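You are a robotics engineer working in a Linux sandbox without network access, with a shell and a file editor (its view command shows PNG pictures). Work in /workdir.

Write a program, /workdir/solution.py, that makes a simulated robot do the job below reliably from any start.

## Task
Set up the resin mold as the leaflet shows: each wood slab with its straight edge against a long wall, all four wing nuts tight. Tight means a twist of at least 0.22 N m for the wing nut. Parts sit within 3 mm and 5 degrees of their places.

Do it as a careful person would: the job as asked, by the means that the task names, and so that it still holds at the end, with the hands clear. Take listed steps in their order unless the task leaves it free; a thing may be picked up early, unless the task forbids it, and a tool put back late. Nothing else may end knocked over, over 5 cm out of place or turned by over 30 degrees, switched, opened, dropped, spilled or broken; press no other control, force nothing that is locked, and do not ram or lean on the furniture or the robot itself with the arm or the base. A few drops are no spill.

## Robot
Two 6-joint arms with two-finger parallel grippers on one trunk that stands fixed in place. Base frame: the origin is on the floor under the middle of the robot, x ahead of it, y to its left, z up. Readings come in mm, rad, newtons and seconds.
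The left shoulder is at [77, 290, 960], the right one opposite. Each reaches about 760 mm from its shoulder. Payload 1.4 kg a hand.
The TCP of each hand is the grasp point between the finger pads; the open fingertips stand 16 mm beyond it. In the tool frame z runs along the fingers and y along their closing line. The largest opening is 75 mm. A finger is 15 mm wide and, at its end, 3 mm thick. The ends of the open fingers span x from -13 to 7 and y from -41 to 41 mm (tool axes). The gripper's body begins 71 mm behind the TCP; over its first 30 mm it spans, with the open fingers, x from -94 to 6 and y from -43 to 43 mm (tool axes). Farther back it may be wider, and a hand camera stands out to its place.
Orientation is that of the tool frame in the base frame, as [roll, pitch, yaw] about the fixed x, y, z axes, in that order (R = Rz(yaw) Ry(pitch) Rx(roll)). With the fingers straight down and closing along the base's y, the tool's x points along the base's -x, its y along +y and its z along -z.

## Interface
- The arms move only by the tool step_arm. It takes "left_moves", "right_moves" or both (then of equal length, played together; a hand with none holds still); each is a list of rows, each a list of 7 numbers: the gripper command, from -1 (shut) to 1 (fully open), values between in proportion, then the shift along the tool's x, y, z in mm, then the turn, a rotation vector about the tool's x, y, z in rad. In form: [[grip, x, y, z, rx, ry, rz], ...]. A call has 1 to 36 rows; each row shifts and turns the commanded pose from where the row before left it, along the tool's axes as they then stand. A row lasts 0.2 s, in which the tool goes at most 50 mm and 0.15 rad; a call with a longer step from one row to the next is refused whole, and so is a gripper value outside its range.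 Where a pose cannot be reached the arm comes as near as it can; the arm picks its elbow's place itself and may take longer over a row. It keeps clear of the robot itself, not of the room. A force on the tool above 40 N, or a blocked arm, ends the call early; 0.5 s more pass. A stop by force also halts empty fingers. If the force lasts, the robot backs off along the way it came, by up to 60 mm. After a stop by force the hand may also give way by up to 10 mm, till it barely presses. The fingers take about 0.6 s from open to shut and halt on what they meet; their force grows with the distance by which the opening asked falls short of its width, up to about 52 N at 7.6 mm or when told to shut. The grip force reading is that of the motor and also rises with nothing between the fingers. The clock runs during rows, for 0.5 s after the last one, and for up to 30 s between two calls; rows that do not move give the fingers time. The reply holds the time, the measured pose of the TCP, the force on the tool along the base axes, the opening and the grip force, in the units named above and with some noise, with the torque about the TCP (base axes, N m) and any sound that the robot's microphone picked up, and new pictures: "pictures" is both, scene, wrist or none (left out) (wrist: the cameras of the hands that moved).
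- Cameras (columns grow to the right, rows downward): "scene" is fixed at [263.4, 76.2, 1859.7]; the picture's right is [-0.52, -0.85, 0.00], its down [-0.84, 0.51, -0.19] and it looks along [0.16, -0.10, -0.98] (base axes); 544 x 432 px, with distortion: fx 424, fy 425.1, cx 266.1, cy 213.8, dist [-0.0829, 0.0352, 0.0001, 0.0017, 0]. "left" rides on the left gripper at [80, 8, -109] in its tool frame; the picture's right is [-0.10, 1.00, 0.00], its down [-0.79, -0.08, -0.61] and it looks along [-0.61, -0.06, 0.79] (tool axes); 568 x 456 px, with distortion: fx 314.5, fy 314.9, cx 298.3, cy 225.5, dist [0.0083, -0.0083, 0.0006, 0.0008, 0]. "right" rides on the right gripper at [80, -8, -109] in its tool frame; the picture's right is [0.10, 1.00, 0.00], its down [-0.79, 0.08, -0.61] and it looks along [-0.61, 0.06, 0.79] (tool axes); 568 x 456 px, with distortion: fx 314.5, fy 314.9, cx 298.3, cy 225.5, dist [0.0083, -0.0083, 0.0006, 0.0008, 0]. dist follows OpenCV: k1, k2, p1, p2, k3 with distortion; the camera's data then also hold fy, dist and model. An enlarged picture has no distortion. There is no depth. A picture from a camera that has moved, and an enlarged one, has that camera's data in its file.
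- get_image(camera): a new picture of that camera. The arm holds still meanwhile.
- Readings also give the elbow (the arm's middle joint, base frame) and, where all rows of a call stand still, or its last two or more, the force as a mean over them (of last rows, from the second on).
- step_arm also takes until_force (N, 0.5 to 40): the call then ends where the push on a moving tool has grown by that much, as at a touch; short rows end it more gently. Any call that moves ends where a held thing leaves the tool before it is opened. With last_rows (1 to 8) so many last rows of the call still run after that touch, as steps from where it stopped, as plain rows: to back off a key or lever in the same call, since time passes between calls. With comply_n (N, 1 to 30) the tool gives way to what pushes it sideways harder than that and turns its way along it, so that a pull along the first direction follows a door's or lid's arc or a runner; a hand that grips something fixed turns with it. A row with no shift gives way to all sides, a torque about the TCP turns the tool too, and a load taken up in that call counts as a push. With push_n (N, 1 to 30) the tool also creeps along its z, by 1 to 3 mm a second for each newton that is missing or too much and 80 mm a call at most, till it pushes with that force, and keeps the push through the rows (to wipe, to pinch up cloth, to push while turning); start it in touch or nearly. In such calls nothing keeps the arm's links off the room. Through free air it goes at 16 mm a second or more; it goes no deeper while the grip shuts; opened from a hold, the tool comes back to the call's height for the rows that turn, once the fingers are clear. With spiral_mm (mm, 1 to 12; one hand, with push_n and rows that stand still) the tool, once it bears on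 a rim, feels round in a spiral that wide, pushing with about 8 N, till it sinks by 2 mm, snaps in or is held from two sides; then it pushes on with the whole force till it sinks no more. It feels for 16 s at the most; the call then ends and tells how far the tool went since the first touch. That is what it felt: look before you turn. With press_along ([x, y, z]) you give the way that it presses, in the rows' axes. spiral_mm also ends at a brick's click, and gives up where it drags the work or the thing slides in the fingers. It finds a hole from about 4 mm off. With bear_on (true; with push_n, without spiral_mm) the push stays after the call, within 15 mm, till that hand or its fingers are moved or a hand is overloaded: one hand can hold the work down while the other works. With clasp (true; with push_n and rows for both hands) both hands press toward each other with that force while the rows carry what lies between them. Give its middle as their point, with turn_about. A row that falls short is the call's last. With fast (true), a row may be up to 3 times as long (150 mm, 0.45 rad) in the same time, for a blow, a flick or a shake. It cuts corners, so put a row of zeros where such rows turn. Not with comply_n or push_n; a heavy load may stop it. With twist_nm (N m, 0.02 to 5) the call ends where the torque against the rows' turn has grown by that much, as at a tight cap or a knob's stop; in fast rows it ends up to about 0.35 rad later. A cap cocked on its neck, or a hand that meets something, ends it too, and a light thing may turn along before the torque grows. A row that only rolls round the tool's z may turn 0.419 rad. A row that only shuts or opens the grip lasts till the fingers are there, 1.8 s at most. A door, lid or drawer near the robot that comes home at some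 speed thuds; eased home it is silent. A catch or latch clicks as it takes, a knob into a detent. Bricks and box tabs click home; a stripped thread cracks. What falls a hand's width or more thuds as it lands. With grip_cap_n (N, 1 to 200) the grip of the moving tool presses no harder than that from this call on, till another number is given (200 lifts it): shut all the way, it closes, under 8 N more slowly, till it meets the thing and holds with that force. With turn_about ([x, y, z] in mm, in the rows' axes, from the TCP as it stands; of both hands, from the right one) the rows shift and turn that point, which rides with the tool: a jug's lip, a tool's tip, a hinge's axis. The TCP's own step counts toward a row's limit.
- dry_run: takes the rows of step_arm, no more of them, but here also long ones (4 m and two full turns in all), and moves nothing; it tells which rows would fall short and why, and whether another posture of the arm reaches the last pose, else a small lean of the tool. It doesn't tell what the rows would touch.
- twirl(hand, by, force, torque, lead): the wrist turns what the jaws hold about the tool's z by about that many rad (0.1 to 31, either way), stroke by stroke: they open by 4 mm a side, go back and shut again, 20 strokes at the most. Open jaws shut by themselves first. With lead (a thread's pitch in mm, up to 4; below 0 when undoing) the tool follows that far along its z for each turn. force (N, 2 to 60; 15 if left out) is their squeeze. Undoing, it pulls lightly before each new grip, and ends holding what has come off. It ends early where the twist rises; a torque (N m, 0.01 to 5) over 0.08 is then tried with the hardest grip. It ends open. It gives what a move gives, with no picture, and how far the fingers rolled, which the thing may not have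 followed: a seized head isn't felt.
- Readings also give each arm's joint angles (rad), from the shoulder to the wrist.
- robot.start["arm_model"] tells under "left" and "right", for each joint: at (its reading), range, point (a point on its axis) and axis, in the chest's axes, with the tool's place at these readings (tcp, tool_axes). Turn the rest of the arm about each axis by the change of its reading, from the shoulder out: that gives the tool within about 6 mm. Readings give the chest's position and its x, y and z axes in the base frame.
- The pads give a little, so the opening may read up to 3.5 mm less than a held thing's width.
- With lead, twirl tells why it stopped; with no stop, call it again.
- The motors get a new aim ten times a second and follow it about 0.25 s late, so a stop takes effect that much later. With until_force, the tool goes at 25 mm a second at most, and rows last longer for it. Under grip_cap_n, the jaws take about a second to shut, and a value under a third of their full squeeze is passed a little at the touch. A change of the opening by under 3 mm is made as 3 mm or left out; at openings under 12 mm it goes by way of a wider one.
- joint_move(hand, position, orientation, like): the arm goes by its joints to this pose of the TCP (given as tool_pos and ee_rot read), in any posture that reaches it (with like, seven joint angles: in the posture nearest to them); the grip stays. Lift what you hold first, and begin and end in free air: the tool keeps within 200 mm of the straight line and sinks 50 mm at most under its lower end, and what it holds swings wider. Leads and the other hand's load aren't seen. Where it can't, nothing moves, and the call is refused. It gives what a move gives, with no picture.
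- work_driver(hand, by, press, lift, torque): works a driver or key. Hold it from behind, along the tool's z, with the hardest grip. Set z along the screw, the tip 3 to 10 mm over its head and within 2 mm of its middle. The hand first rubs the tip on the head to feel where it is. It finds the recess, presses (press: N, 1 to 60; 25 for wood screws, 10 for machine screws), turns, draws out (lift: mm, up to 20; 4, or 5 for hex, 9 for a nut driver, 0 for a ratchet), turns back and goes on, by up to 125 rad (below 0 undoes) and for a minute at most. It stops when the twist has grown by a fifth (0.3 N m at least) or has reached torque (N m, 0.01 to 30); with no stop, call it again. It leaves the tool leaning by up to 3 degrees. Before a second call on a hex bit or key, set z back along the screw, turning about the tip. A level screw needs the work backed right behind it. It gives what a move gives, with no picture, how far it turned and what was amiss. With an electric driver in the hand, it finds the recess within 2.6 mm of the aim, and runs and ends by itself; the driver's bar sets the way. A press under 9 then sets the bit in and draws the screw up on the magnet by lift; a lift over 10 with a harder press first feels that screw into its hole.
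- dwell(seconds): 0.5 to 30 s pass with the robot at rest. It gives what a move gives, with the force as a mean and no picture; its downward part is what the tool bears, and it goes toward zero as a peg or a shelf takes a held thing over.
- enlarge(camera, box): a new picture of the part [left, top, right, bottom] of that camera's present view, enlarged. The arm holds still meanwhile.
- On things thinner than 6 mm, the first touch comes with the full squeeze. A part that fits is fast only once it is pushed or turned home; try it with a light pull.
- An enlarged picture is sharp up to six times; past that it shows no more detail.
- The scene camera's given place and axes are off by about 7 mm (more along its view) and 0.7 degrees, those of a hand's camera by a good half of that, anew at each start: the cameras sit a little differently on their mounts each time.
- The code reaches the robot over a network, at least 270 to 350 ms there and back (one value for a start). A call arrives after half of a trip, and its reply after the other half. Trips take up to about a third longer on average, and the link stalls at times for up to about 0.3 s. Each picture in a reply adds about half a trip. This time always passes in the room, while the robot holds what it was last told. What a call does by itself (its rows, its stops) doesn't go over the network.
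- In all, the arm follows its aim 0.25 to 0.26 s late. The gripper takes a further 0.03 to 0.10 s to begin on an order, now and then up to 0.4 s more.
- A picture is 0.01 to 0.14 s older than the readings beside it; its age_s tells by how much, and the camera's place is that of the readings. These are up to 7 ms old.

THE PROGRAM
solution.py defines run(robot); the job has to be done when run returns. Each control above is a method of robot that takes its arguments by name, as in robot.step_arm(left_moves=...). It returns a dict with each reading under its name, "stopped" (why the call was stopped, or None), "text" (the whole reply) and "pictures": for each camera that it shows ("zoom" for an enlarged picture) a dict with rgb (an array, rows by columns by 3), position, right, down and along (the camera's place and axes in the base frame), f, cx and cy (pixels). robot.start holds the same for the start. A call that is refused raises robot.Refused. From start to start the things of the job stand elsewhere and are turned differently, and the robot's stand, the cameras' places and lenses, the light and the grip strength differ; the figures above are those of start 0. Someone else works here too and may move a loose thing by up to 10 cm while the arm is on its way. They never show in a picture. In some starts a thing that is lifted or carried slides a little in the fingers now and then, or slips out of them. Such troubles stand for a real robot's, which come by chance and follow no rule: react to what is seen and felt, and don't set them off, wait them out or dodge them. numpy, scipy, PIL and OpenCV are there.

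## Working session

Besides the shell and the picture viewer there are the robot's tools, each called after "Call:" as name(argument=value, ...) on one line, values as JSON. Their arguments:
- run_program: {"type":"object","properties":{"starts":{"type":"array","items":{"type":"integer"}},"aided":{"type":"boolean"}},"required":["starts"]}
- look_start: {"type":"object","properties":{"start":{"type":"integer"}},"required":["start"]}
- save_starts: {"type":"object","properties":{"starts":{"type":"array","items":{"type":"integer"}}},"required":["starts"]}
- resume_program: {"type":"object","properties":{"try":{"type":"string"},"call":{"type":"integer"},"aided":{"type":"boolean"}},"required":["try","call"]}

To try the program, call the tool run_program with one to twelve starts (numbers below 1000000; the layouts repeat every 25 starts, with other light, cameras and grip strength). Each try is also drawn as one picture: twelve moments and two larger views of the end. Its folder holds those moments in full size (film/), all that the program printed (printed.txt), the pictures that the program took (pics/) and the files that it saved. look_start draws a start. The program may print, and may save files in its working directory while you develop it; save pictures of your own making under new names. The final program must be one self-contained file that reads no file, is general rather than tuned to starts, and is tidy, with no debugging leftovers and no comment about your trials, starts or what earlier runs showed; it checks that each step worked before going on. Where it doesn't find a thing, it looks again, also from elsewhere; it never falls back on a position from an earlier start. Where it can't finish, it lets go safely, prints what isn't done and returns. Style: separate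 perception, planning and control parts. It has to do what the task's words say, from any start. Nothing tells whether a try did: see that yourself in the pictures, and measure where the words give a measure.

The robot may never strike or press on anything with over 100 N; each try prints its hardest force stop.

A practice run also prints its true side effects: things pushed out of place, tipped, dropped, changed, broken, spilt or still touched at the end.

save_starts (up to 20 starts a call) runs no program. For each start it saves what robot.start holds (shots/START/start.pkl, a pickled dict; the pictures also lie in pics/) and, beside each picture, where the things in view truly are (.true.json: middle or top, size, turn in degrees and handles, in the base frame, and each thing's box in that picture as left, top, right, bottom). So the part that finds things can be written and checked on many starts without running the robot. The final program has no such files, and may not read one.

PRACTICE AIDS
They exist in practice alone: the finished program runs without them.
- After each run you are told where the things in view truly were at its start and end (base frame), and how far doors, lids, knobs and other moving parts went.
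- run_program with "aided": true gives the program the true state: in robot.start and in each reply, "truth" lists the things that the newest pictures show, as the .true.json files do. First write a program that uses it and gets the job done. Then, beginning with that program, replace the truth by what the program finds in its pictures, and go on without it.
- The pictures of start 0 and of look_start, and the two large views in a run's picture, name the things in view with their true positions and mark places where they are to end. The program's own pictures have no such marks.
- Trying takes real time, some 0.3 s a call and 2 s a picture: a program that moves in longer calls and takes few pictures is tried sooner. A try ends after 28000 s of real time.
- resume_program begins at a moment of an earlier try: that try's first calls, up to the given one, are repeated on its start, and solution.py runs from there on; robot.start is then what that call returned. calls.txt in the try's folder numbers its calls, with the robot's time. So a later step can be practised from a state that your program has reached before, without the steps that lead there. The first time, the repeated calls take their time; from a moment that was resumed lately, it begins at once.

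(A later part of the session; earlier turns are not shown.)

```bash
cd /workdir && cat src/h_handling.py
```

```text
# ======================================================================================
# Control: looking, taking, carrying and fitting
# ======================================================================================
IN_HAND = spread([1.5, 0.5, 1.5], [0.7, 2.0, 0.7])
CREEP = spread([0.8, 0.1, 0.8], [0.15, 1.0, 0.15])
SLIP = spread([10, 0.5, 6], [1, 8, 1])
PUSHED = on_plane(30, 8)
QUICK = dict(pace=46, turn_pace=0.143)
ROLLING = dict(fast=True, pace=15, turn_pace=0.3)
GENTLE, UNCAPPED = 6, 200  # N; a hard grip would shoot a lying nut away
THREAD_PITCH = 1.25
TIGHT = 0.6  # N m as read: well over the twist that is asked for, with the wrist's friction on top
ROUND_WINGS = 54.0  # the opening at which the fingers pass the wings


class Handler:
    """The skills that the job is made of."""

    def __init__(self, robot):
        self.world = World()
        self.rig = Rig(robot, self.world)
        self.arms, self.base = self.rig.arms, self.world.base

    # ---- looking ----
    def look(self, arm, doubts=None, wide=False, close_up=None):
        """Updates the map from the hand's camera; looks once more if little agrees, as the arm may have swung."""
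        world, doubts = self.world, dict(doubts or {})
        if arm.load is not None:
            world.belief.loosen(arm.load, CREEP)
            doubts[arm.load] = SLIP
        before = world.belief.save()
        for again in (False, True):
            if again:
                world.belief.restore(before)
                self.rig.call("dwell", seconds=0.5)
            sight = self.rig.hand_sight(arm, close_up)
            if not arm.fingers_seen and arm.load is None and arm.opening > 40:
                arm.calibrate_camera(sight)
                before = world.belief.save()
            world.update(sight, doubts, wide)
            log_look(self, arm, sight)
            seen, share = world.agreement()
            if share > 0.6 or seen < 30:
                break
        if share > 0.5 and arm.load is None:
            missing = world.drop_missing(sight)
            if missing: log('  MISSING', [b.shape.name for b in missing])
            world.discover(sight, {body.shape for body in missing})
        return sight

    def survey(self):
        """Parks the arms and searches the scene camera's pictures for what is lost."""
        world, rig = self.world, self.rig
        for arm in self.arms:
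            self.park(arm)
        if world.outline is None:
            world.find_outline(rig.scene_sight())
        area = np.array([(x, y, world.level + 10) for x in range(230, 800, 20) for y in range(-560, 740, 20)])
        sight = rig.scene_sight(area[world.on_table(area) > 25])
        if world.known():
            world.update(sight, {self.base: PUSHED})
            world.drop_missing(sight)
        world.discover(sight)
        world.refine(sight)
        log('survey', 'lost', [b.shape.name for b in world.lost()])
        return sight

    def search(self, shape):
        """Looks for a lost part: with the scene camera, then all over the table with those of the hands."""
        count = len(self.world.lost(shape))
        for body in self.world.lost(shape):
            body.fallen = True
        self.survey()
        for arm in self.arms:
            for tool in lookouts(arm.hand):
                if len(self.world.lost(shape)) < count:
                    return
                arm.order = FULL_OPENING
                self.go_over(arm, tool, 0)
                self.scan(arm, shape)

    def scan(self, arm, shape):
        """Searches what the hand's camera sees for a lost part; for a nut, with a close-up of the likeliest place."""
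        world, sight = self.world, self.look(arm)
        places = world.propose(sight, LYING[NUT][0], perched=False) if shape is NUT else []
        if places:
            sight = self.rig.hand_sight(arm, (world.table.pose @ places[0])[:3, 3], times=5)
        world.discover(sight, [shape], least=0.62)

    def calibrate(self):
        """Looks at the parts from several postures of each arm, which tells how its readings are off."""
        centre = self.base.pose[:3, 3]
        for arm in self.arms:
            for count, (back, aside, height, lean, roll) in enumerate(
                    [(170, 40, 220, 12, 0), (170, 270, 220, 10, 0), (130, 170, 140, 5, 75), (150, 120, 140, 5, -75),
                     (120, 20, 130, 22, 20)]):
                point = centre + [-back, SIDE[arm.name] * aside, height]
                tool = drawn_in(arm.hand, hanging(arm.hand, point, rad(lean), rad(roll)))
                arm.travel([arm.hand.joints_for(tool)], look=True, **QUICK)
                sight = self.look(arm, wide=count < 2)
                if count < 2:
                    self.world.discover(sight)
            self.park(arm)

    # ---- moving ----
    def park(self, arm):
        if not arm.parked:
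            tool = parking_pose(arm.hand, self.rig.scene_camera.pose[:3, 3])
            arm.travel(route(self.world, arm, tool), **QUICK)
            arm.parked = True

    def go_over(self, arm, tool, least):
        """Brings the hand, clear of everything, to at least so many mm over a pose."""
        for other in self.arms:
            if other is not arm:
                self.park(other)
        above = hover(arm.hand, Relief(self.world), arm.points(), tool, least)
        if above is None:
            raise Mishap("there is no room over the place")
        arm.travel(route(self.world, arm, above), look=True, **({} if arm.load else QUICK))

    def rise(self, arm, least=30):
        """Lifts the hand till it is clear of everything, and a load also of what stands beside it."""
        start, relief, margins = arm.pose, Relief(self.world), (24, 12) if arm.load else (12,)
        aboves = [*(hover(arm.hand, relief, arm.points(), start, least, margin) for margin in margins),
                  *(drawn_in(arm.hand, raised(start, height)) for height in (90, 60, 30)), raised(start, 30)]
        above = next(above for above in aboves if above is not None)
        arm.move(raised(start, 0.6 * (above - start)[2, 3]), above, pace=20, look=True)

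    def lower(self, arm, tool, height):
        """Brings the fingertips down from so high over a pose, between things."""
        over = raised(tool, height)
        arm.move(over, pace=20)
        arm.settle(over, 1.5, 3.0, 2)
        log('  over', deg6(arm.miss(over)))
        if norm(arm.miss(over)[:2]) > 7:
            raise Mishap("the fingers did not get over their place")
        arm.move(tool, pace=10, learn=0)
        if arm.miss(tool)[2] < -2.5:
            arm.move(raised(tool, max(-4, arm.miss(tool)[2] / 2)), pace=10, learn=0)
        log('  lower', deg6(arm.miss(tool)))
        if arm.miss(tool)[2] < -5:
            raise Mishap("the fingers did not get down")

    # ---- taking and letting go ----
    def sight_part(self, arm, body, tool, opening):
        """Looks at a part from over a pose of the tool, and returns that pose as the part is then seen."""
        world, shape, expected, arm.order = self.world, body.shape, body.pose, opening
        self.go_over(arm, tool, 40)
        watched, nut = self.base if body.parent is self.base else body, shape.kind is NUT
        world.belief.loosen(watched, on_plane(2, 2))
        sight = self.look(arm, {watched: PUSHED}, close_up=body.pose[:3, 3] if nut else None)
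        least = (0.75 + 0.1 * (shape.kind in SLAB_PLACES)) if body.fallen else 0.68 if nut else 0.5
        maybe_other = shape is LONG_WALL and norm((body.pose - expected)[:3, 3]) > 15  # it may face the other way
        if watched is body and body.parent is not None and (maybe_other or not world.confirms(body, least)):
            world.find_again(sight, body)
        moved = difference(body.pose, expected)
        if body.parent is None or body.shape is not shape or norm(moved[:3]) > 15 or norm(moved[3:]) > 0.3:
            raise Mishap(f"the {shape.name} is not where it was")
        tool = body.pose @ inv(expected) @ tool
        if norm((arm.hand.pose_at(arm.hand.joints_for(tool)) - tool)[:3, 3]) > 1.5:
            raise Mishap(f"the {shape.name} lies beyond the reach of this grasp")
        return tool

    def grip(self, arm, body, grasp, frame):
        """Shuts the fingers on a part that is at the frame."""
        arm.set_opening(0, grip_cap_n=GENTLE if body.shape in LYING[NUT] else UNCAPPED)
        log('  shut', arm.opening, grasp.width, deg6(difference(grasp.tool, pose(DOWN)))[3:])
        if not grasp.spans[0] < arm.opening < grasp.spans[1]:
            raise Mishap(f"the fingers did not close on the {body.shape.name}")
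        local = inv(grasp.tool)
        local = nudged(local, difference(inv(arm.pose) @ frame, local) * [1, 0, 1, 0, 1, 0])
        self.world.attach(body, arm.hand, local, IN_HAND)
        arm.load, body.shape = body, grasp.shape

    def take(self, arm, body, grasp):
        tool = self.sight_part(arm, body, body.pose @ grasp.tool, grasp.opening)
        try:
            self.lower(arm, tool, body.shape.top)
            if body.shape in LYING[NUT] and grasp.exact:
                arm.press([tool], (0, 0, -2.5), pace=4)  # one wing is so low that the fingertips must touch the table
            self.grip(arm, body, grasp, body.pose)
        except Mishap:
            self.world.lose(body, fallen=True)
            raise
        self.rise(arm)
        self.check_load(arm)
        log('  held', deg6(difference(body.state, inv(grasp.tool))))

    def check_load(self, arm, doubts=None):
        if arm.opening < 1.2:
            raise Mishap(f"the {arm.load.shape.name} slipped from the fingers")
        self.look(arm, doubts)

    def let_go(self, arm, opening):
        arm.relax()
        arm.set_opening(opening, grip_cap_n=UNCAPPED)
        arm.load = None

    def set_down(self, arm, place):
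        body = arm.load
        self.go_over(arm, arm.carrying(place), 20)
        self.check_load(arm)
        arm.move(arm.carrying(raised(place, 5)), pace=15)
        for force in (2, 4):
            arm.press([arm.carrying(place)], (0, 0, -force), pace=4)
            if (body.pose - place)[2, 3] < 2.5:
                break
        log('  down', deg6(difference(body.pose, place)))
        frame, nut = body.pose, body.shape.kind is NUT
        self.let_go(arm, 52 if nut else arm.opening + 16)
        self.world.lay(body, frame, 2, 1.5)
        self.rise(arm)
        sight = self.look(arm, {body: on_plane(6, 4)}, close_up=frame[:3, 3] if nut and body.fallen else None)
        if nut and body.parent is not None and not self.world.confirms(body, 0.75):
            self.world.find_again(sight, body)

    def tip_up(self, arm, place):
        """Lets go of a lying nut in a pose from which it comes to rest more upright."""
        nut = arm.load
        self.world.attach(nut, arm.hand, inv(arm.pose) @ nut.upright_pose, 2 * IN_HAND)
        place, nut.shape = place @ nut.shape.upright, NUT
        self.set_down(arm, place)

    def back_off(self, arm, opening):
        self.let_go(arm, opening)
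        arm.move(slid(arm.pose, z=-60), pace=20)

    def hand_over(self, giver, place):
        """Passes a lying part to the other hand, which sets it on the table a quarter turn more upright."""
        body, taker = giver.load, next(arm for arm in self.arms if arm is not giver)
        self.go_over(giver, giver.carrying(place), 0)
        self.check_load(giver)
        grasp = plan_handover(giver, taker)
        if grasp is None:
            raise Mishap(f"the other hand cannot take the {body.shape.name}")
        tool, taker.order = body.upright_pose @ grasp.tool, grasp.opening
        taker.travel(route(self.world, taker, slid(tool, z=-70)))
        try:
            taker.move(slid(tool, z=-35), pace=20)
            taker.move(tool, pace=10, learn=0)
            log('  meet', deg6(taker.miss(tool)), grasp.tool[0, 3])
            self.grip(taker, body, grasp, body.upright_pose)
        except Mishap:
            self.back_off(taker, grasp.opening)
            self.park(taker)
            raise
        self.world.belief.loosen(body, 2 * IN_HAND)
        self.back_off(giver, giver.opening + 10)
        self.park(giver)
        self.put_away(taker)
        if body.shape.righted is None:
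            self.world.lose(body)  # which way round it stands has to be seen anew

    def rake(self, body):
        """Pulls a part that is out of reach nearer."""
        plan = plan_rake(self.world, self.arms, body)
        if plan is None:
            self.world.lose(body, fallen=True)
            raise Mishap(f"the {body.shape.name} is out of reach")
        arm, start, end = plan
        way = (end - start)[:3, 3]
        start = self.sight_part(arm, body, start, 50)
        self.lower(arm, start, body.shape.top)
        arm.press([shifted(start, way * share) for share in np.linspace(0.1, 1, 10)], way / norm(way), pace=12)
        moved = (arm.pose - start)[:3, 3] * [1, 1, 0]
        arm.move(shifted(arm.pose, -way / norm(way) * (6 + body.shape.height)), pace=15, learn=0)
        self.world.lay(body, shifted(body.pose, moved * max(0, 1 - 10 / norm(moved))), 12, 10)
        self.rise(arm, 60)
        self.look(arm, {body: PUSHED})
        log('  raked', moved, body.support)

    def put_away(self, arm):
        """Sets what the hand holds down on the nearest free piece of table."""
        relief, fingers = Relief(self.world), hand_points(round(min(FULL_OPENING, arm.opening + 16)))
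        proud = np.clip(1.5 - apply(inv(arm.load.state), fingers)[:, 2].min(), 0, 8)  # the fingertips may stand out
        places = [raised(place, proud) for place in free_places(self.world, relief, arm.load.shape)]

        def cost(place):
            way = difference(place, arm.load.pose) * np.repeat([0.01, 1], 3)
            return strain(arm.hand, arm.carrying(place)) + norm(way) + 2 * peril(self.world, [place[:3, 3]])[0]

        place = cheapest((cost(place), place) for place in places
                         if relief.clearance(apply(arm.carrying(place), fingers), 4) > 1)
        if place is None:
            raise Mishap(f"there is no place to put the {arm.load.shape.name} down")
        self.set_down(arm, place)

    def shed(self, arm):
        """Lets go, just over the free table, of a part that could not be set down on its underside."""
        body, relief = arm.load, Relief(self.world)
        tools = [place @ grasps(body.shape)[0].tool for place in free_places(self.world, relief, body.shape)]
        tool = cheapest((strain(arm.hand, tool) + norm((tool - arm.pose)[:3, 3]) / 100
                         - min(self.world.on_table([tool[:3, 3]])[0], 120) / 30, tool) for tool in tools)
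        tool = raised(tool, 8 - relief.clearance(apply(tool, arm.points()), 4))
        self.go_over(arm, tool, 20)
        arm.move(tool, pace=10)
        self.let_go(arm, FULL_OPENING)
        self.world.lose(body, fallen=True)
        self.rise(arm, 50)

    def free_hands(self):
        """After a mishap: puts down what is still held, and lifts the hands clear."""
        for arm in self.arms:
            if arm.load is not None:
                arm.set_opening(0)
            if arm.load is not None and arm.opening < 1.2:
                log('  ALERT dropped', arm.load.shape.name, arm.load.pose[:3, 3])
                self.world.lose(arm.load, fallen=True)
                arm.load = None
            if arm.load is not None:
                arm.relax()
                self.rise(arm, 15)
                try:
                    self.put_away(arm)
                finally:
                    if arm.load is not None:
                        self.shed(arm)
            elif not arm.parked:
                self.let_go(arm, min(FULL_OPENING, arm.opening + 8))
                self.rise(arm, 0)

    # ---- fitting ----
    def offset(self, body, local):
        """How a part lies against a place on the base, in the place's axes."""
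        return difference(inv(self.base.pose @ local) @ body.pose, np.eye(4))

    def line_up(self, arm, local, height):
        """Brings what the hand holds to just over a place on the base, by sight."""
        self.go_over(arm, arm.carrying(self.base.pose @ local), height + 12)
        self.world.belief.loosen(self.base, on_plane(1, 0.5))
        self.check_load(arm, {self.base: PUSHED})
        if not self.world.confirms(self.base, 0.5):
            raise Mishap("the base is not where it was")
        for _ in range(4):
            arm.move(arm.carrying(self.base.pose @ raised(local, height)), pace=10, learn=0.5, look=True)
            self.check_load(arm)
            off = self.offset(arm.load, raised(local, height))
            log('  line', deg6(off))
            if norm(off[:2]) < 1.4 and abs(off[2]) < 3 and norm(off[3:]) < 0.012:
                break

    def work_in(self, arm, local, entry, force=2.5):
        """Bears lightly on the rim and circles ever wider till the part sinks in.

        The aim makes up for any drift, and leads a part that goes between others toward its end that has dipped in.
        """
        place, bias = self.base.pose @ raised(local, entry), np.zeros(6)
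        angles = np.linspace(0, 4 * np.pi, 13)
        circling = np.c_[np.cos(angles), np.sin(angles), np.zeros((13, 3)), rad(0.3) * np.sin(1.5 * angles)]
        circling *= np.minimum(1, 3 * np.sin(angles / 4))[:, None]
        for radius in (1.5, 2, 2.5, 3, 3.5, 4, 5):
            twists = bias + radius * circling - [0, 0, 3, 0, 0, 0]
            arm.press([arm.carrying(nudged(place, twist)) for twist in twists], (0, 0, -force))
            off = difference(arm.load.pose, place)
            log('  work', deg6(self.offset(arm.load, raised(local, entry))))
            if off[2] < (-3.5 if arm.load.shape is NUT else -5):
                return True
            bias -= off * [1, 1, 0, 0, 0, 0.5]
            if not arm.load.shape.holes:
                bias[:2] -= np.clip(200 * arm.load.pose[2, 0], -2.5, 2.5) * arm.load.pose[:2, 0]
        return False

    def push_home(self, arm, local):
        body, place = arm.load, self.base.pose @ local
        for force in (2, 5, 8):
            heights = [*np.arange(self.offset(body, local)[2] - 3, 0, -4), 0, 0, 0]
            wiggling = [place @ flat(0, 0, z, 0.006 * (-1) ** i) for i, z in enumerate(heights)]
            arm.press([arm.carrying(frame) for frame in wiggling], (0, 0, -force))
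            log('  home', deg6(self.offset(body, local)))
            if self.offset(body, local)[2] < 2.5:
                return True
        return False

    def insert(self, arm, local, entry):
        """Brings what the hand holds into its place, which it enters from so many mm above."""
        for _ in range(2):
            self.line_up(arm, local, entry + 4)
            if self.work_in(arm, local, entry) and (arm.load.shape is NUT or self.push_home(arm, local)):
                return
            arm.relax()
            self.rise(arm, 10)
        raise Mishap(f"the {arm.load.shape.name} did not go in")

    def leave_mounted(self, arm, local, opening):
        world, body = self.world, arm.load
        self.let_go(arm, opening)
        play = on_plane(2, 1) if body.shape in SLAB_PLACES else on_plane(0.5, 0.3)
        for other in world.mounted():
            world.belief.loosen(other, on_plane(0.25, 0.1))
        world.attach(body, self.base, local, play)
        world.belief.loosen(self.base, on_plane(1.5, 0.5))
        self.rise(arm)
        sight = self.look(arm, {self.base: on_plane(6, 3)} | ({body: 3 * play} if body.shape in SLAB_PLACES else {}))
        log('  mounted', body.shape.name, deg6(self.offset(body, local)), body.seen, body.support, world.facing(sight, body))
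        astray = body.seen > 40 and body.support < 0.35
        if body.shape is LONG_WALL and not astray:
            astray = (world.facing(sight, body) or world.facing(self.survey(), body)) < 0
        if astray:
            world.lose(body, fallen=True)
            raise Mishap(f"the {body.shape.name} is not in its place")

    def nudge(self, slab, x):
        """Pushes a slab against its wall with the shut fingers."""
        plan = plan_nudge(self.world, self.arms, slab, x)
        if plan is None:
            raise Mishap(f"there is no room beside the {slab.shape.name}")
        arm, start, end = plan
        way = (end - start)[:3, 3]
        start = self.sight_part(arm, slab, start, 0)
        self.lower(arm, start, WALL_HEIGHT)
        arm.press([shifted(start, way * share) for share in (0.2, 0.4, 0.6, 0.8, 0.9, 1, 1)], 2.5 * way / norm(way))
        log('  nudge', deg6(arm.miss(shifted(start, way))))
        arm.press([shifted(start, way - 9 * way / norm(way))], pace=8)
        self.world.attach(slab, self.base, slid(SLAB_PLACES[slab.shape], 0, 1, 0), on_plane(2.5, 1.2))
        self.world.belief.loosen(self.base, on_plane(1.5, 0.5))
        self.rise(arm, 50)
        self.look(arm, {slab: on_plane(6, 2)})
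        log('  nudged', deg6(self.offset(slab, SLAB_PLACES[slab.shape])), slab.seen, slab.support)

    def tow(self, goal, slack=6.0):
        """Slides the base over the table to within slack mm of the goal, holding a part that is mounted on it."""
        world, base = self.world, self.base
        plan = plan_tow(world, self.arms, goal)
        if plan is None:
            raise Mishap("the base is out of reach")
        arm, handle, grasp = plan
        self.lower(arm, self.sight_part(arm, handle, handle.pose @ grasp.tool, grasp.opening), handle.shape.top)
        arm.set_opening(0)
        grip, effort = inv(base.pose) @ arm.pose, 3.0 + len(world.mounted()) / 2
        try:
            for _ in range(14):
                start, end = arm.pose, goal @ grip
                way = (end - start)[:3, 3] * [1, 1, 0]
                log('  tow', way[:2], effort, deg6(arm.miss(end))[2:])
                if norm(way) < slack:
                    break
                start, share = raised(start, (end - start)[2, 3]), min(1, 60 / norm(way))
                arm.press([blend(start, end, share * i / 8) for i in range(1, 9)], effort * way / norm(way), pace=15)
                lag = (blend(start, end, share) - arm.pose)[:3, 3] @ way / norm(way)
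                effort = np.clip(effort + 0.12 * lag, 2, 25)
        finally:
            world.lay(base, arm.pose @ inv(grip), 5, 2)
        self.let_go(arm, grasp.width + 10)
        self.rise(arm)
        self.look(arm, {base: PUSHED}, wide=True)
        log('  towed', deg6(difference(base.pose, goal)))

    # ---- screwing ----
    def round_hub(self, nut, yaw):
        """The tool's pose round the hub of a nut that is on its stud, at a yaw in the base's axes."""
        x, y, z = nut.state[:3, 3]
        return self.base.pose @ flat(x, y, max(z, BAR_TOP) + NUT.tip_height + FINGERTIP, yaw) @ pose(DOWN)

    def tool_yaw(self, arm, middle):
        return middle + wrap(yaw_of(inv(self.base.pose) @ arm.pose @ pose(DOWN)) - middle)

    def along_wings(self, nut, middle):
        """The yaw at which a stroke round the middle one starts, with the fingers along the wings."""
        return middle + 0.3 + wrap(yaw_of(nut.state) - middle - 0.3, np.pi)

    def stroke(self, arm, nut, middle):
        """Grips the hub and turns it to a quarter turn past the middle yaw; tells whether the nut came tight."""
        first, last, bearing = self.tool_yaw(arm, middle), middle - np.pi / 2, (0, 0, -1.5)
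        speed = ROLLING if nut.state[2, 3] > BAR_TOP + 1.2 else dict(pace=15, turn_pace=0.14)
        yaws = np.linspace(first, last, 2 + int(abs(first - last) / 0.27))
        arm.press([self.round_hub(nut, yaw) for yaw in yaws[1:]], bearing, opening=0, twist_nm=0.3, **speed)
        if not 10 < arm.opening < 24:
            raise Mishap("the fingers are not on the nut's hub")
        yaw = self.tool_yaw(arm, middle)
        while yaw > last + 0.1 and arm.twist < TIGHT:
            yaw = max(last, yaw - 0.18)
            arm.press([self.round_hub(nut, yaw)], bearing, turn_pace=0.1)
            log('    twist', np.degrees(yaw - self.tool_yaw(arm, middle)), arm.twist * 100)
        turn = self.tool_yaw(arm, middle) - first
        nut.state = nut.state @ flat(0, 0, THREAD_PITCH * turn / (2 * np.pi), turn)
        log('  stroke', nut.state[2, 3] - BAR_TOP, np.degrees(turn), arm.opening, deg6(arm.miss(self.round_hub(nut, yaw)))[:3], arm.twist * 100)
        return arm.twist >= TIGHT

    def screw(self, arm, nut, middle):
        """Runs the nut between the fingers down its stud in half turns, till it is tight."""
        for count in range(30):
            if self.stroke(arm, nut, middle):
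                return
            look, yaws = count % 4 == 0, np.linspace(self.tool_yaw(arm, middle), self.along_wings(nut, middle), 10)
            arm.travel([arm.hand.joints_for(self.round_hub(nut, yaw)) for yaw in yaws[1:]], opening=ROUND_WINGS,
                       look=look, fast=True, pace=20, turn_pace=0.41)
            if look:
                self.watch_nut(arm, nut)
            start = self.round_hub(nut, self.along_wings(nut, middle))
            arm.settle(start, 2.0, 1.5, 2, turn=0.1)
            if norm(arm.miss(start)[:3]) > 6:
                raise Mishap("the fingers did not get back round the nut")
        raise Mishap("the nut does not come tight")

    def watch_nut(self, arm, nut):
        """Sees how the wings of a nut on its stud stand, and how far down it is."""
        world = self.world
        world.belief.loosen(self.base, on_plane(0.5, 0.2))
        sight = self.look(arm, {self.base: on_plane(8, 3)}, close_up=nut.pose[:3, 3])
        world.align_wings(sight, nut)
        world.belief.loosen(nut, spread([0, 0, 0.7], [0, 0, 5]))
        world.refine(sight, (4, 2.5))
        log('  nut seen', nut.state[2, 3] - BAR_TOP, nut.seen, nut.support)
```

```bash
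cd /workdir && cat src/i_job.py; ls runs/077_start297/pics | tr '\n' ' ' | cut -c1-3000; ls runs/077_start297/film; cat dev/full.py; cat dev/core.py; cat dev/res.sh
```

```text
# ======================================================================================
# The job
# ======================================================================================
SLAB_GAP = 14.0  # room for a finger between a slab and its wall
ENTRY = {LONG_WALL: STUD_TOP - PLATE_TOP, SHORT_WALL: WALL_HEIGHT, WALNUT: WALL_HEIGHT, MAPLE: WALL_HEIGHT,
         BAR: STUD_TOP - PLATE_TOP - WALL_HEIGHT, NUT: STUD_TOP - BAR_TOP}
MOST_TRIES = 12


class Job(Handler):
    """The leaflet's steps in their order."""

    def __init__(self, robot):
        super().__init__(robot)
        self.home, self.done, self.trouble = None, 0, None

    def steps(self):
        yield "finding the parts", self.explore
        yield "the near long wall", functools.partial(self.mount, LONG_WALL, NEAR_WALL)
        yield "the far long wall", functools.partial(self.mount, LONG_WALL, FAR_WALL)
        for place in SHORT_WALL_PLACES:
            yield "a short wall", functools.partial(self.mount, SHORT_WALL, place)
        for shape, place in SLAB_PLACES.items():
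            yield f"the {shape.name}", functools.partial(self.mount, shape, slid(place, 0, SLAB_GAP, 0))
            yield f"the {shape.name} against its wall", functools.partial(self.close_gap, shape)
        for place in BAR_PLACES:
            yield "a clamp bar", functools.partial(self.mount, BAR, place)
        for place in NUT_PLACES:
            yield "a wing nut", functools.partial(self.fasten, place)
        yield "putting the mold back", lambda: self.move_base(self.home, 26)

    def explore(self):
        sight = self.survey()
        if self.base.parent is None:
            self.search(BASE)
        if self.base.parent is None:
            raise Mishap("the base was not found")
        self.calibrate()
        self.world.find_outline(sight)
        self.world.find_leaflet(sight)
        self.home = self.base.pose

    # ---- making room ----
    def berth(self):
        """Where the base is to be while parts are fitted."""
        berth = near_berth(self.world, self.base.pose[1, 3])
        return self.base.pose if berth is None else berth

    def move_base(self, goal, slack=14.0):
        """Slides the base to within slack mm of the goal, once nothing lies in its way."""
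        for _ in range(8):
            if apart(goal, self.base.pose) < slack:
                return
            if self.world.lost():
                self.survey()
            zone = swept_zone(self.base.pose, goal)
            in_the_way = in_zone(self.world, zone)
            if in_the_way:
                self.carry_off(in_the_way, zone)
            else:
                self.tow(goal, 0.43 * slack)
        raise Mishap("the base did not get to its place")

    def carry_off(self, bodies, zone):
        plan = self.pick(bodies, [], [zone])
        if plan is not None:
            self.set_down(plan.arm, plan.place)

    def make_way(self, body):
        """Does something about a part that no hand can take: moves what is too near it, or pulls it nearer."""
        world, zone = self.world, surround(body.shape, body.pose, 45)
        for other in in_zone(world, zone):
            if (other is not body and holds(self.arms, Relief(world, [other]), body.pose, grasps(body.shape))
                    and plan_transfer(world, self.arms, other, [], [zone])):
                return self.carry_off([other], zone)
        boxed_in = holds(self.arms, Relief(world, world.group(self.base)), body.pose, grasps(body.shape))
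        berth = plan_retreat(world, self.arms, body) if boxed_in else None
        return self.rake(body) if berth is None else self.tow(berth)

    # ---- the steps ----
    def pick(self, bodies, goals, zones, arms=None):
        """Takes the part that is best carried toward a goal and returns the plan; else makes way and returns None."""
        plans = [plan_transfer(self.world, self.arms, body, goals, zones, arms) for body in bodies]
        plan = cheapest([(plan.cost, plan) for plan in plans if plan])
        if plan is not None:
            log('plan', plan.body.shape.name, plan.arm.name, plan.final, plan.cost, plan.body.pose[:2, 3], plan.place[:2, 3])
            plan.grasp.cost += 2  # if it fails, others come first
            self.take(plan.arm, plan.body, plan.grasp)
            plan.grasp.cost -= 2
        elif any(holds(self.arms, Relief(self.world), body.pose, grasps(body.shape)) for body in bodies):
            raise Mishap(f"there is no room to put the {bodies[0].shape.name} down")
        else:
            self.make_way(min(bodies, key=lambda body: body.pose[0, 3]))
        return plan

    def locate(self, shape):
        """Looks for what is lost; all over for a part that fell, and for one of this shape if no other is at hand."""
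        world = self.world
        if world.lost():
            self.survey()
        for kind in KIT:
            if any(body.fallen or (kind is shape and not world.loose(shape)) for body in world.lost(kind)):
                self.search(kind)
        if not world.loose(shape):
            raise Mishap(f"no loose {shape.name} was found")

    def stand_up(self, body, zone):
        """Does the next thing that gets a lying part back on its underside."""
        nut, giver = body.shape.kind is NUT, self.arms[int(body.pose[1, 3] < 0)]
        goals = tipped_up(self.world, body, [zone]) if nut else meeting_poses(self.world, giver, body.shape)
        plan = self.pick([body], goals, [zone], None if nut else [giver])
        if plan is not None:
            finish = self.set_down if not plan.final else self.tip_up if nut else self.hand_over
            finish(plan.arm, plan.place)

    def fetch(self, shape, places, arms=None):
        """Gets a part into a hand that can bring it to one of the places on the base; returns the plan and which."""
        for _ in range(8):
            self.locate(shape)
            zone, goals = swept_zone(self.base.pose, self.berth()), [self.base.pose @ place for place in places]
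            on_the_mold = in_zone(self.world, surround(BASE, self.base.pose, -4))
            upright = [body for body in self.world.loose(shape) if body.shape is shape]
            if on_the_mold:
                self.carry_off(on_the_mold, zone)
            elif not upright:
                self.stand_up(self.world.loose(shape)[0], zone)
            elif (plan := self.pick(upright, goals, [zone], arms)) is not None:
                if plan.final:
                    return plan, next(place for place, goal in zip(places, goals) if goal is plan.place)
                self.set_down(plan.arm, plan.place)
        raise Mishap(f"no way was found to bring a {shape.name}")

    def mount(self, shape, place):
        if self.world.mounted(LONG_WALL) and norm(difference(self.berth(), self.base.pose) * [1, 0, 0, 0, 0, 100]) > 40:
            self.move_base(self.berth())
        plan, local = self.fetch(shape, [place @ flat(0, 0, 0, turn) for turn in np.arange(0, 6, shape.period)])
        self.insert(plan.arm, local, ENTRY[shape])
        self.leave_mounted(plan.arm, local, release_opening(plan.grasp))

    def close_gap(self, shape):
        slab, x = self.world.mounted(shape)[0], 0.0
        for _ in range(4):
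            self.nudge(slab, x)
            off = self.offset(slab, SLAB_PLACES[shape])
            if off[1] + abs(off[5]) * shape.length / 2 < 1.6:
                return
            x = 40 * np.sign(off[5]) * (abs(off[5]) > 0.004)
        raise Mishap(f"the {shape.name} does not lie against its wall")

    def fasten(self, place):
        """Puts a nut on the stud unless one is there, and turns it till it is tight."""
        if screwing_strain(self.arms, self.base.pose) > 1.3:
            self.move_base(screwing_berth(self.world, self.arms))
        stud = self.base.pose @ place
        arm = min(self.arms, key=lambda arm: plan_strokes(arm.hand, stud)[0])
        middle = plan_strokes(arm.hand, stud)[1]
        nut = next((nut for nut in self.world.mounted(NUT) if norm(self.offset(nut, place)[:2]) < 20), None)
        if nut is None:
            nut = self.start_nut(arm, place, middle + np.pi / 2)
        else:
            arm.order = ROUND_WINGS
            self.go_over(arm, self.round_hub(nut, middle), 30)
            self.watch_nut(arm, nut)
            if nut.support < 0.5:
                self.world.lose(nut)
                raise Mishap("the nut is no longer on its stud")
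            self.lower(arm, self.round_hub(nut, self.along_wings(nut, middle)), NUT.top + 5)
        self.screw(arm, nut, middle)
        self.let_go(arm, ROUND_WINGS)
        self.rise(arm)
        self.watch_nut(arm, nut)
        if self.offset(nut, place)[2] > 2.5:
            raise Mishap("the nut is not down on its bar")

    def start_nut(self, arm, place, yaw):
        """Brings a nut onto the stud's tip, with the tool at this yaw, and keeps hold of it."""
        nut = self.fetch(NUT, [place @ flat(0, 0, 0, yaw + turn) for turn in (0, np.pi)], [arm])[0].body
        local = place @ flat(0, 0, 0, yaw + yaw_of(pose(DOWN) @ nut.state))
        self.insert(arm, local, ENTRY[NUT])
        on_tip = raised(local, self.offset(nut, local)[2])
        self.world.attach(nut, self.base, on_tip, spread([0.2, 0.2, 0.7], [0.3, 0.3, 3]))
        arm.load = None
        return nut

    def persist(self, step):
        """Tries a step till it works; tells whether it did."""
        for attempt in range(MOST_TRIES):
            try:
                if attempt:
                    self.free_hands()
                step()
                return True
            except Exception as trouble:  # whatever it was, the next try begins from free hands
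                self.trouble = trouble
                log('MISHAP', trouble if isinstance(trouble, Mishap) else traceback.format_exc())
        return False

    def withdraw(self):
        self.free_hands()
        for arm in self.arms:
            self.park(arm)

    def work(self):
        steps = list(self.steps())
        while self.done < len(steps):
            checkpoint(self, '%02d' % self.done); log('STEP', self.done, steps[self.done][0])
            if not self.persist(steps[self.done][1]):
                print(f"Not done, as {self.trouble}:", ", ".join(name for name, _ in steps[self.done:]))
                break
            self.done += 1
        if not self.persist(self.withdraw):
            print(f"Not done, as {self.trouble}: drawing the hands back")


def run(robot):
    Job(robot).work()
000_left.json 000_left.png 000_right.json 000_right.png 000_scene.json 000_scene.png 004_scene.json 004_scene.png 005_scene.json 005_scene.png 006_zoom.json 006_zoom.png 007_zoom.json 007_zoom.png 008_left.json 008_left.png 010_left.json 010_left.png 011_left.json 011_left.png 013_left.json 013_left.png 015_left.json 015_left.png 018_right.json 018_right.png 020_right.json 020_right.png 021_right.json 021_right.png 023_right.json 023_right.png 025_right.json 025_right.png 028_left.json 028_left.png 033_left.json 033_left.png 035_left.json 035_left.png 036_left.json 036_left.png 043_left.json 043_left.png 046_scene.json 046_scene.png 047_zoom.json 047_zoom.png 048_zoom.json 048_zoom.png 049_left.json 049_left.png 054_left.json 054_left.png 056_left.json 056_left.png 062_left.json 062_left.png 065_right.json 065_right.png 070_right.json 070_right.png 071_right.json 071_right.png 077_right.json 077_right.png 078_right.json 078_right.png 090_right.json 090_right.png 093_left.json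 093_left.png 097_left.json 097_left.png 098_left.json 098_left.png 104_left.json 104_left.png 105_left.json 105_left.png 110_left.json 110_left.png 114_left.json 114_left.png 117_scene.json 117_scene.png 118_zoom.json 118_zoom.png 119_zoom.json 119_zoom.png 120_scene.json 120_scene.png 121_zoom.json 121_zoom.png 122_zoom.json 122_zoom.png 123_left.json 123_left.png 124_left.json 124_left.png 126_left.json 126_left.png 127_left.json 127_left.png 129_left.json 129_left.png 130_left.json 130_left.png 132_left.json 132_left.png 133_left.json 133_left.png 139_left.json 139_left.png 140_left.json 140_left.png 141_left.json 141_left.png 142_left.json 142_left.png 143_left.json 143_left.png 145_left.json 145_left.png 150_left.json 150_left.png 151_left.json 151_left.png 156_left.json 156_left.png 157_left.json 157_left.png 158_left.json 158_left.png 163_left.json 163_left.png 166_right.json 166_right.png 172_right.json 172_right.png 173_right.json 173_right.png 175_right.json 175_right.png 182_right.json 182_right.png 183_right.json 183_right.png 188_right.json 188_right.png 189_right.json 189_right.png 194_right.json 194_right.png 195_right.json 195_right.png 200_right.json 200_right.png 201_right.json 201_right.png 202_right.json 202_right.png 203_right.json 203_right.png 209_right.json 209_right.png 210_right.json 210_right.png 215_right.json 215_right.png 216_right.json 216_right.png 221_right.json 221_right.png 222_right.json 222_right.png 226_right.json 226_right.png 228_scene.json 228_scene.png 229_zoom.json 229_zoom.png 230_zoom.json 230_zoom.png 231_right.json 231_right.png 235_right.json 235_right.png 236_right.json 236_right.png 238_right.json 238_right.png 243_right.json 243_right.png 244_right.json 244_right.png 249_right.json 249_right.png 252_left.json 252_left.png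 256_left.json 256_left.png 257_left.json 257_left.png 258_left.json 258_left.png 259_left.json 259_left.png 260_left.json 260_left.png 261_left.json 261_left.png 272_left.json 272_left.png 273_left.json 273
00_0s.png
01_60s.png
02_122s.png
03_184s.png
04_284s.png
05_439s.png
06_665s.png
07_823s.png
08_1016s.png
09_1256s.png
10_1549s.png
11_1706s.png
def run(robot):
    try: Job(Recorder(robot)).work()
    except SystemExit: pass
import sys,glob,time
for f in sorted(glob.glob('/workdir/src/[a-z]_*.py')): exec(compile(open(f).read(),f,'exec'))
np.set_printoptions(precision=2,suppress=True,linewidth=200)
sys.path.insert(0,'/workdir/dev')
from data import *
exec(open('/workdir/dev/draw.py').read())
def true_poses(s):
    out=[];T=truth(s)
    if not any(t['name']=='mold base' for t in T):
        T.append(dict(name='mold base',centre=[570,{3:100,15:50}.get(s%25,0),0],yaw=-90))
    for t in T:
        sh,off={'mold base':(BASE,0),'long mold wall':(LONG_WALL,0),'short mold wall':(SHORT_WALL,90),'walnut slab':(WALNUT,0),'maple slab':(MAPLE,0),'clamp bar':(BAR,90),'wing nut':(NUT,0)}.get(t['name'],(None,0))
        if sh: out.append((sh,flat(*t['centre'][:2],0,rad(t['yaw']+off))))
    return out
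#!/bin/bash
# res.sh RUN CHECKPOINT: builds a solution that goes on from a checkpoint
cd /workdir; cat > dev/_res.py <<EOF
def run(robot):
    try: restore(robot,'/workdir/runs/$1/cp_$2.pkl').work()
    except SystemExit: pass
EOF
python dev/mk.py dbg.py _res.py; grep "checkpoint $2" runs/$1/log.txt
```

```bash
cd /workdir && ls runs/077_start297/pics | grep png | awk -F_ '$1>=252' | tr '\n' ' '; python3 - <<'E'
import cv2,numpy as np
d='/workdir/runs/077_start297/pics/'
names=['252_left','256_left','257_left','258_left','261_left','272_left','273_left','283_left','287_left']
import os
names=[n[:-4] for n in sorted(os.listdir(d)) if n.endswith('png') and int(n[:3])>=252][:12]
ims=[]
for n in names:
    im=cv2.resize(cv2.imread(d+n+'.png'),(568,456));cv2.putText(im,n,(5,20),0,.7,(0,255,255),2);ims.append(im)
cv2.imwrite('/workdir/view/a.png',np.vstack([np.hstack(ims[i:i+3]) for i in range(0,12,3)]))
E
```

```text
252_left.png 256_left.png 257_left.png 258_left.png 259_left.png 260_left.png 261_left.png 272_left.png 273_left.png 274_left.png 275_left.png 276_left.png 278_left.png 284_left.png 287_left.png 288_left.png 294_left.png 296_left.png 300_left.png 301_left.png 302_left.png 303_left.png 304_left.png 314_left.png 315_left.png 316_left.png 317_left.png 327_left.png 330_left.png 331_left.png 336_left.png 337_left.png 341_left.png 342_left.png 343_left.png 344_left.png 346_left.png 347_left.png 356_left.png 357_left.png 358_left.png 359_left.png 369_left.png 372_left.png 373_left.png 378_left.png 379_left.png 384_left.png 385_left.png 386_left.png 387_left.png 396_left.png 397_left.png 398_left.png 399_left.png 409_left.png 412_left.png 413_left.png 419_left.png 420_left.png 425_left.png 426_left.png 427_left.png 428_left.png 429_left.png 430_left.png 439_left.png 440_left.png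 441_left.png 451_left.png 454_left.png 455_left.png 460_left.png 461_left.png 465_left.png 466_left.png 468_left.png 477_left.png 478_left.png 479_left.png 489_left.png 492_left.png 493_left.png 498_left.png 499_left.png 503_left.png 504_left.png 505_left.png 506_left.png 507_left.png 517_left.png 518_left.png 519_left.png 528_left.png 531_left.png 532_left.png 537_left.png 538_left.png 543_left.png 545_left.png 546_left.png 555_left.png 556_left.png 557_left.png 566_left.png 570_left.png 571_left.png 576_left.png 577_left.png 582_left.png 583_left.png 584_left.png 585_left.png 586_left.png 587_left.png 596_left.png 597_left.png 598_left.png 608_left.png 611_left.png 612_left.png 617_left.png 618_left.png 622_left.png 623_left.png 624_left.png 625_left.png 626_left.png 627_left.png 637_left.png 638_left.png 639_left.png 640_left.png 649_left.png 652_left.png 653_left.png 658_left.png 659_left.png 663_left.png 668_left.png 670_scene.png 671_zoom.png 672_zoom.png 673_scene.png 674_zoom.png 675_zoom.png 676_left.png 677_left.png 678_left.png 681_left.png 
```

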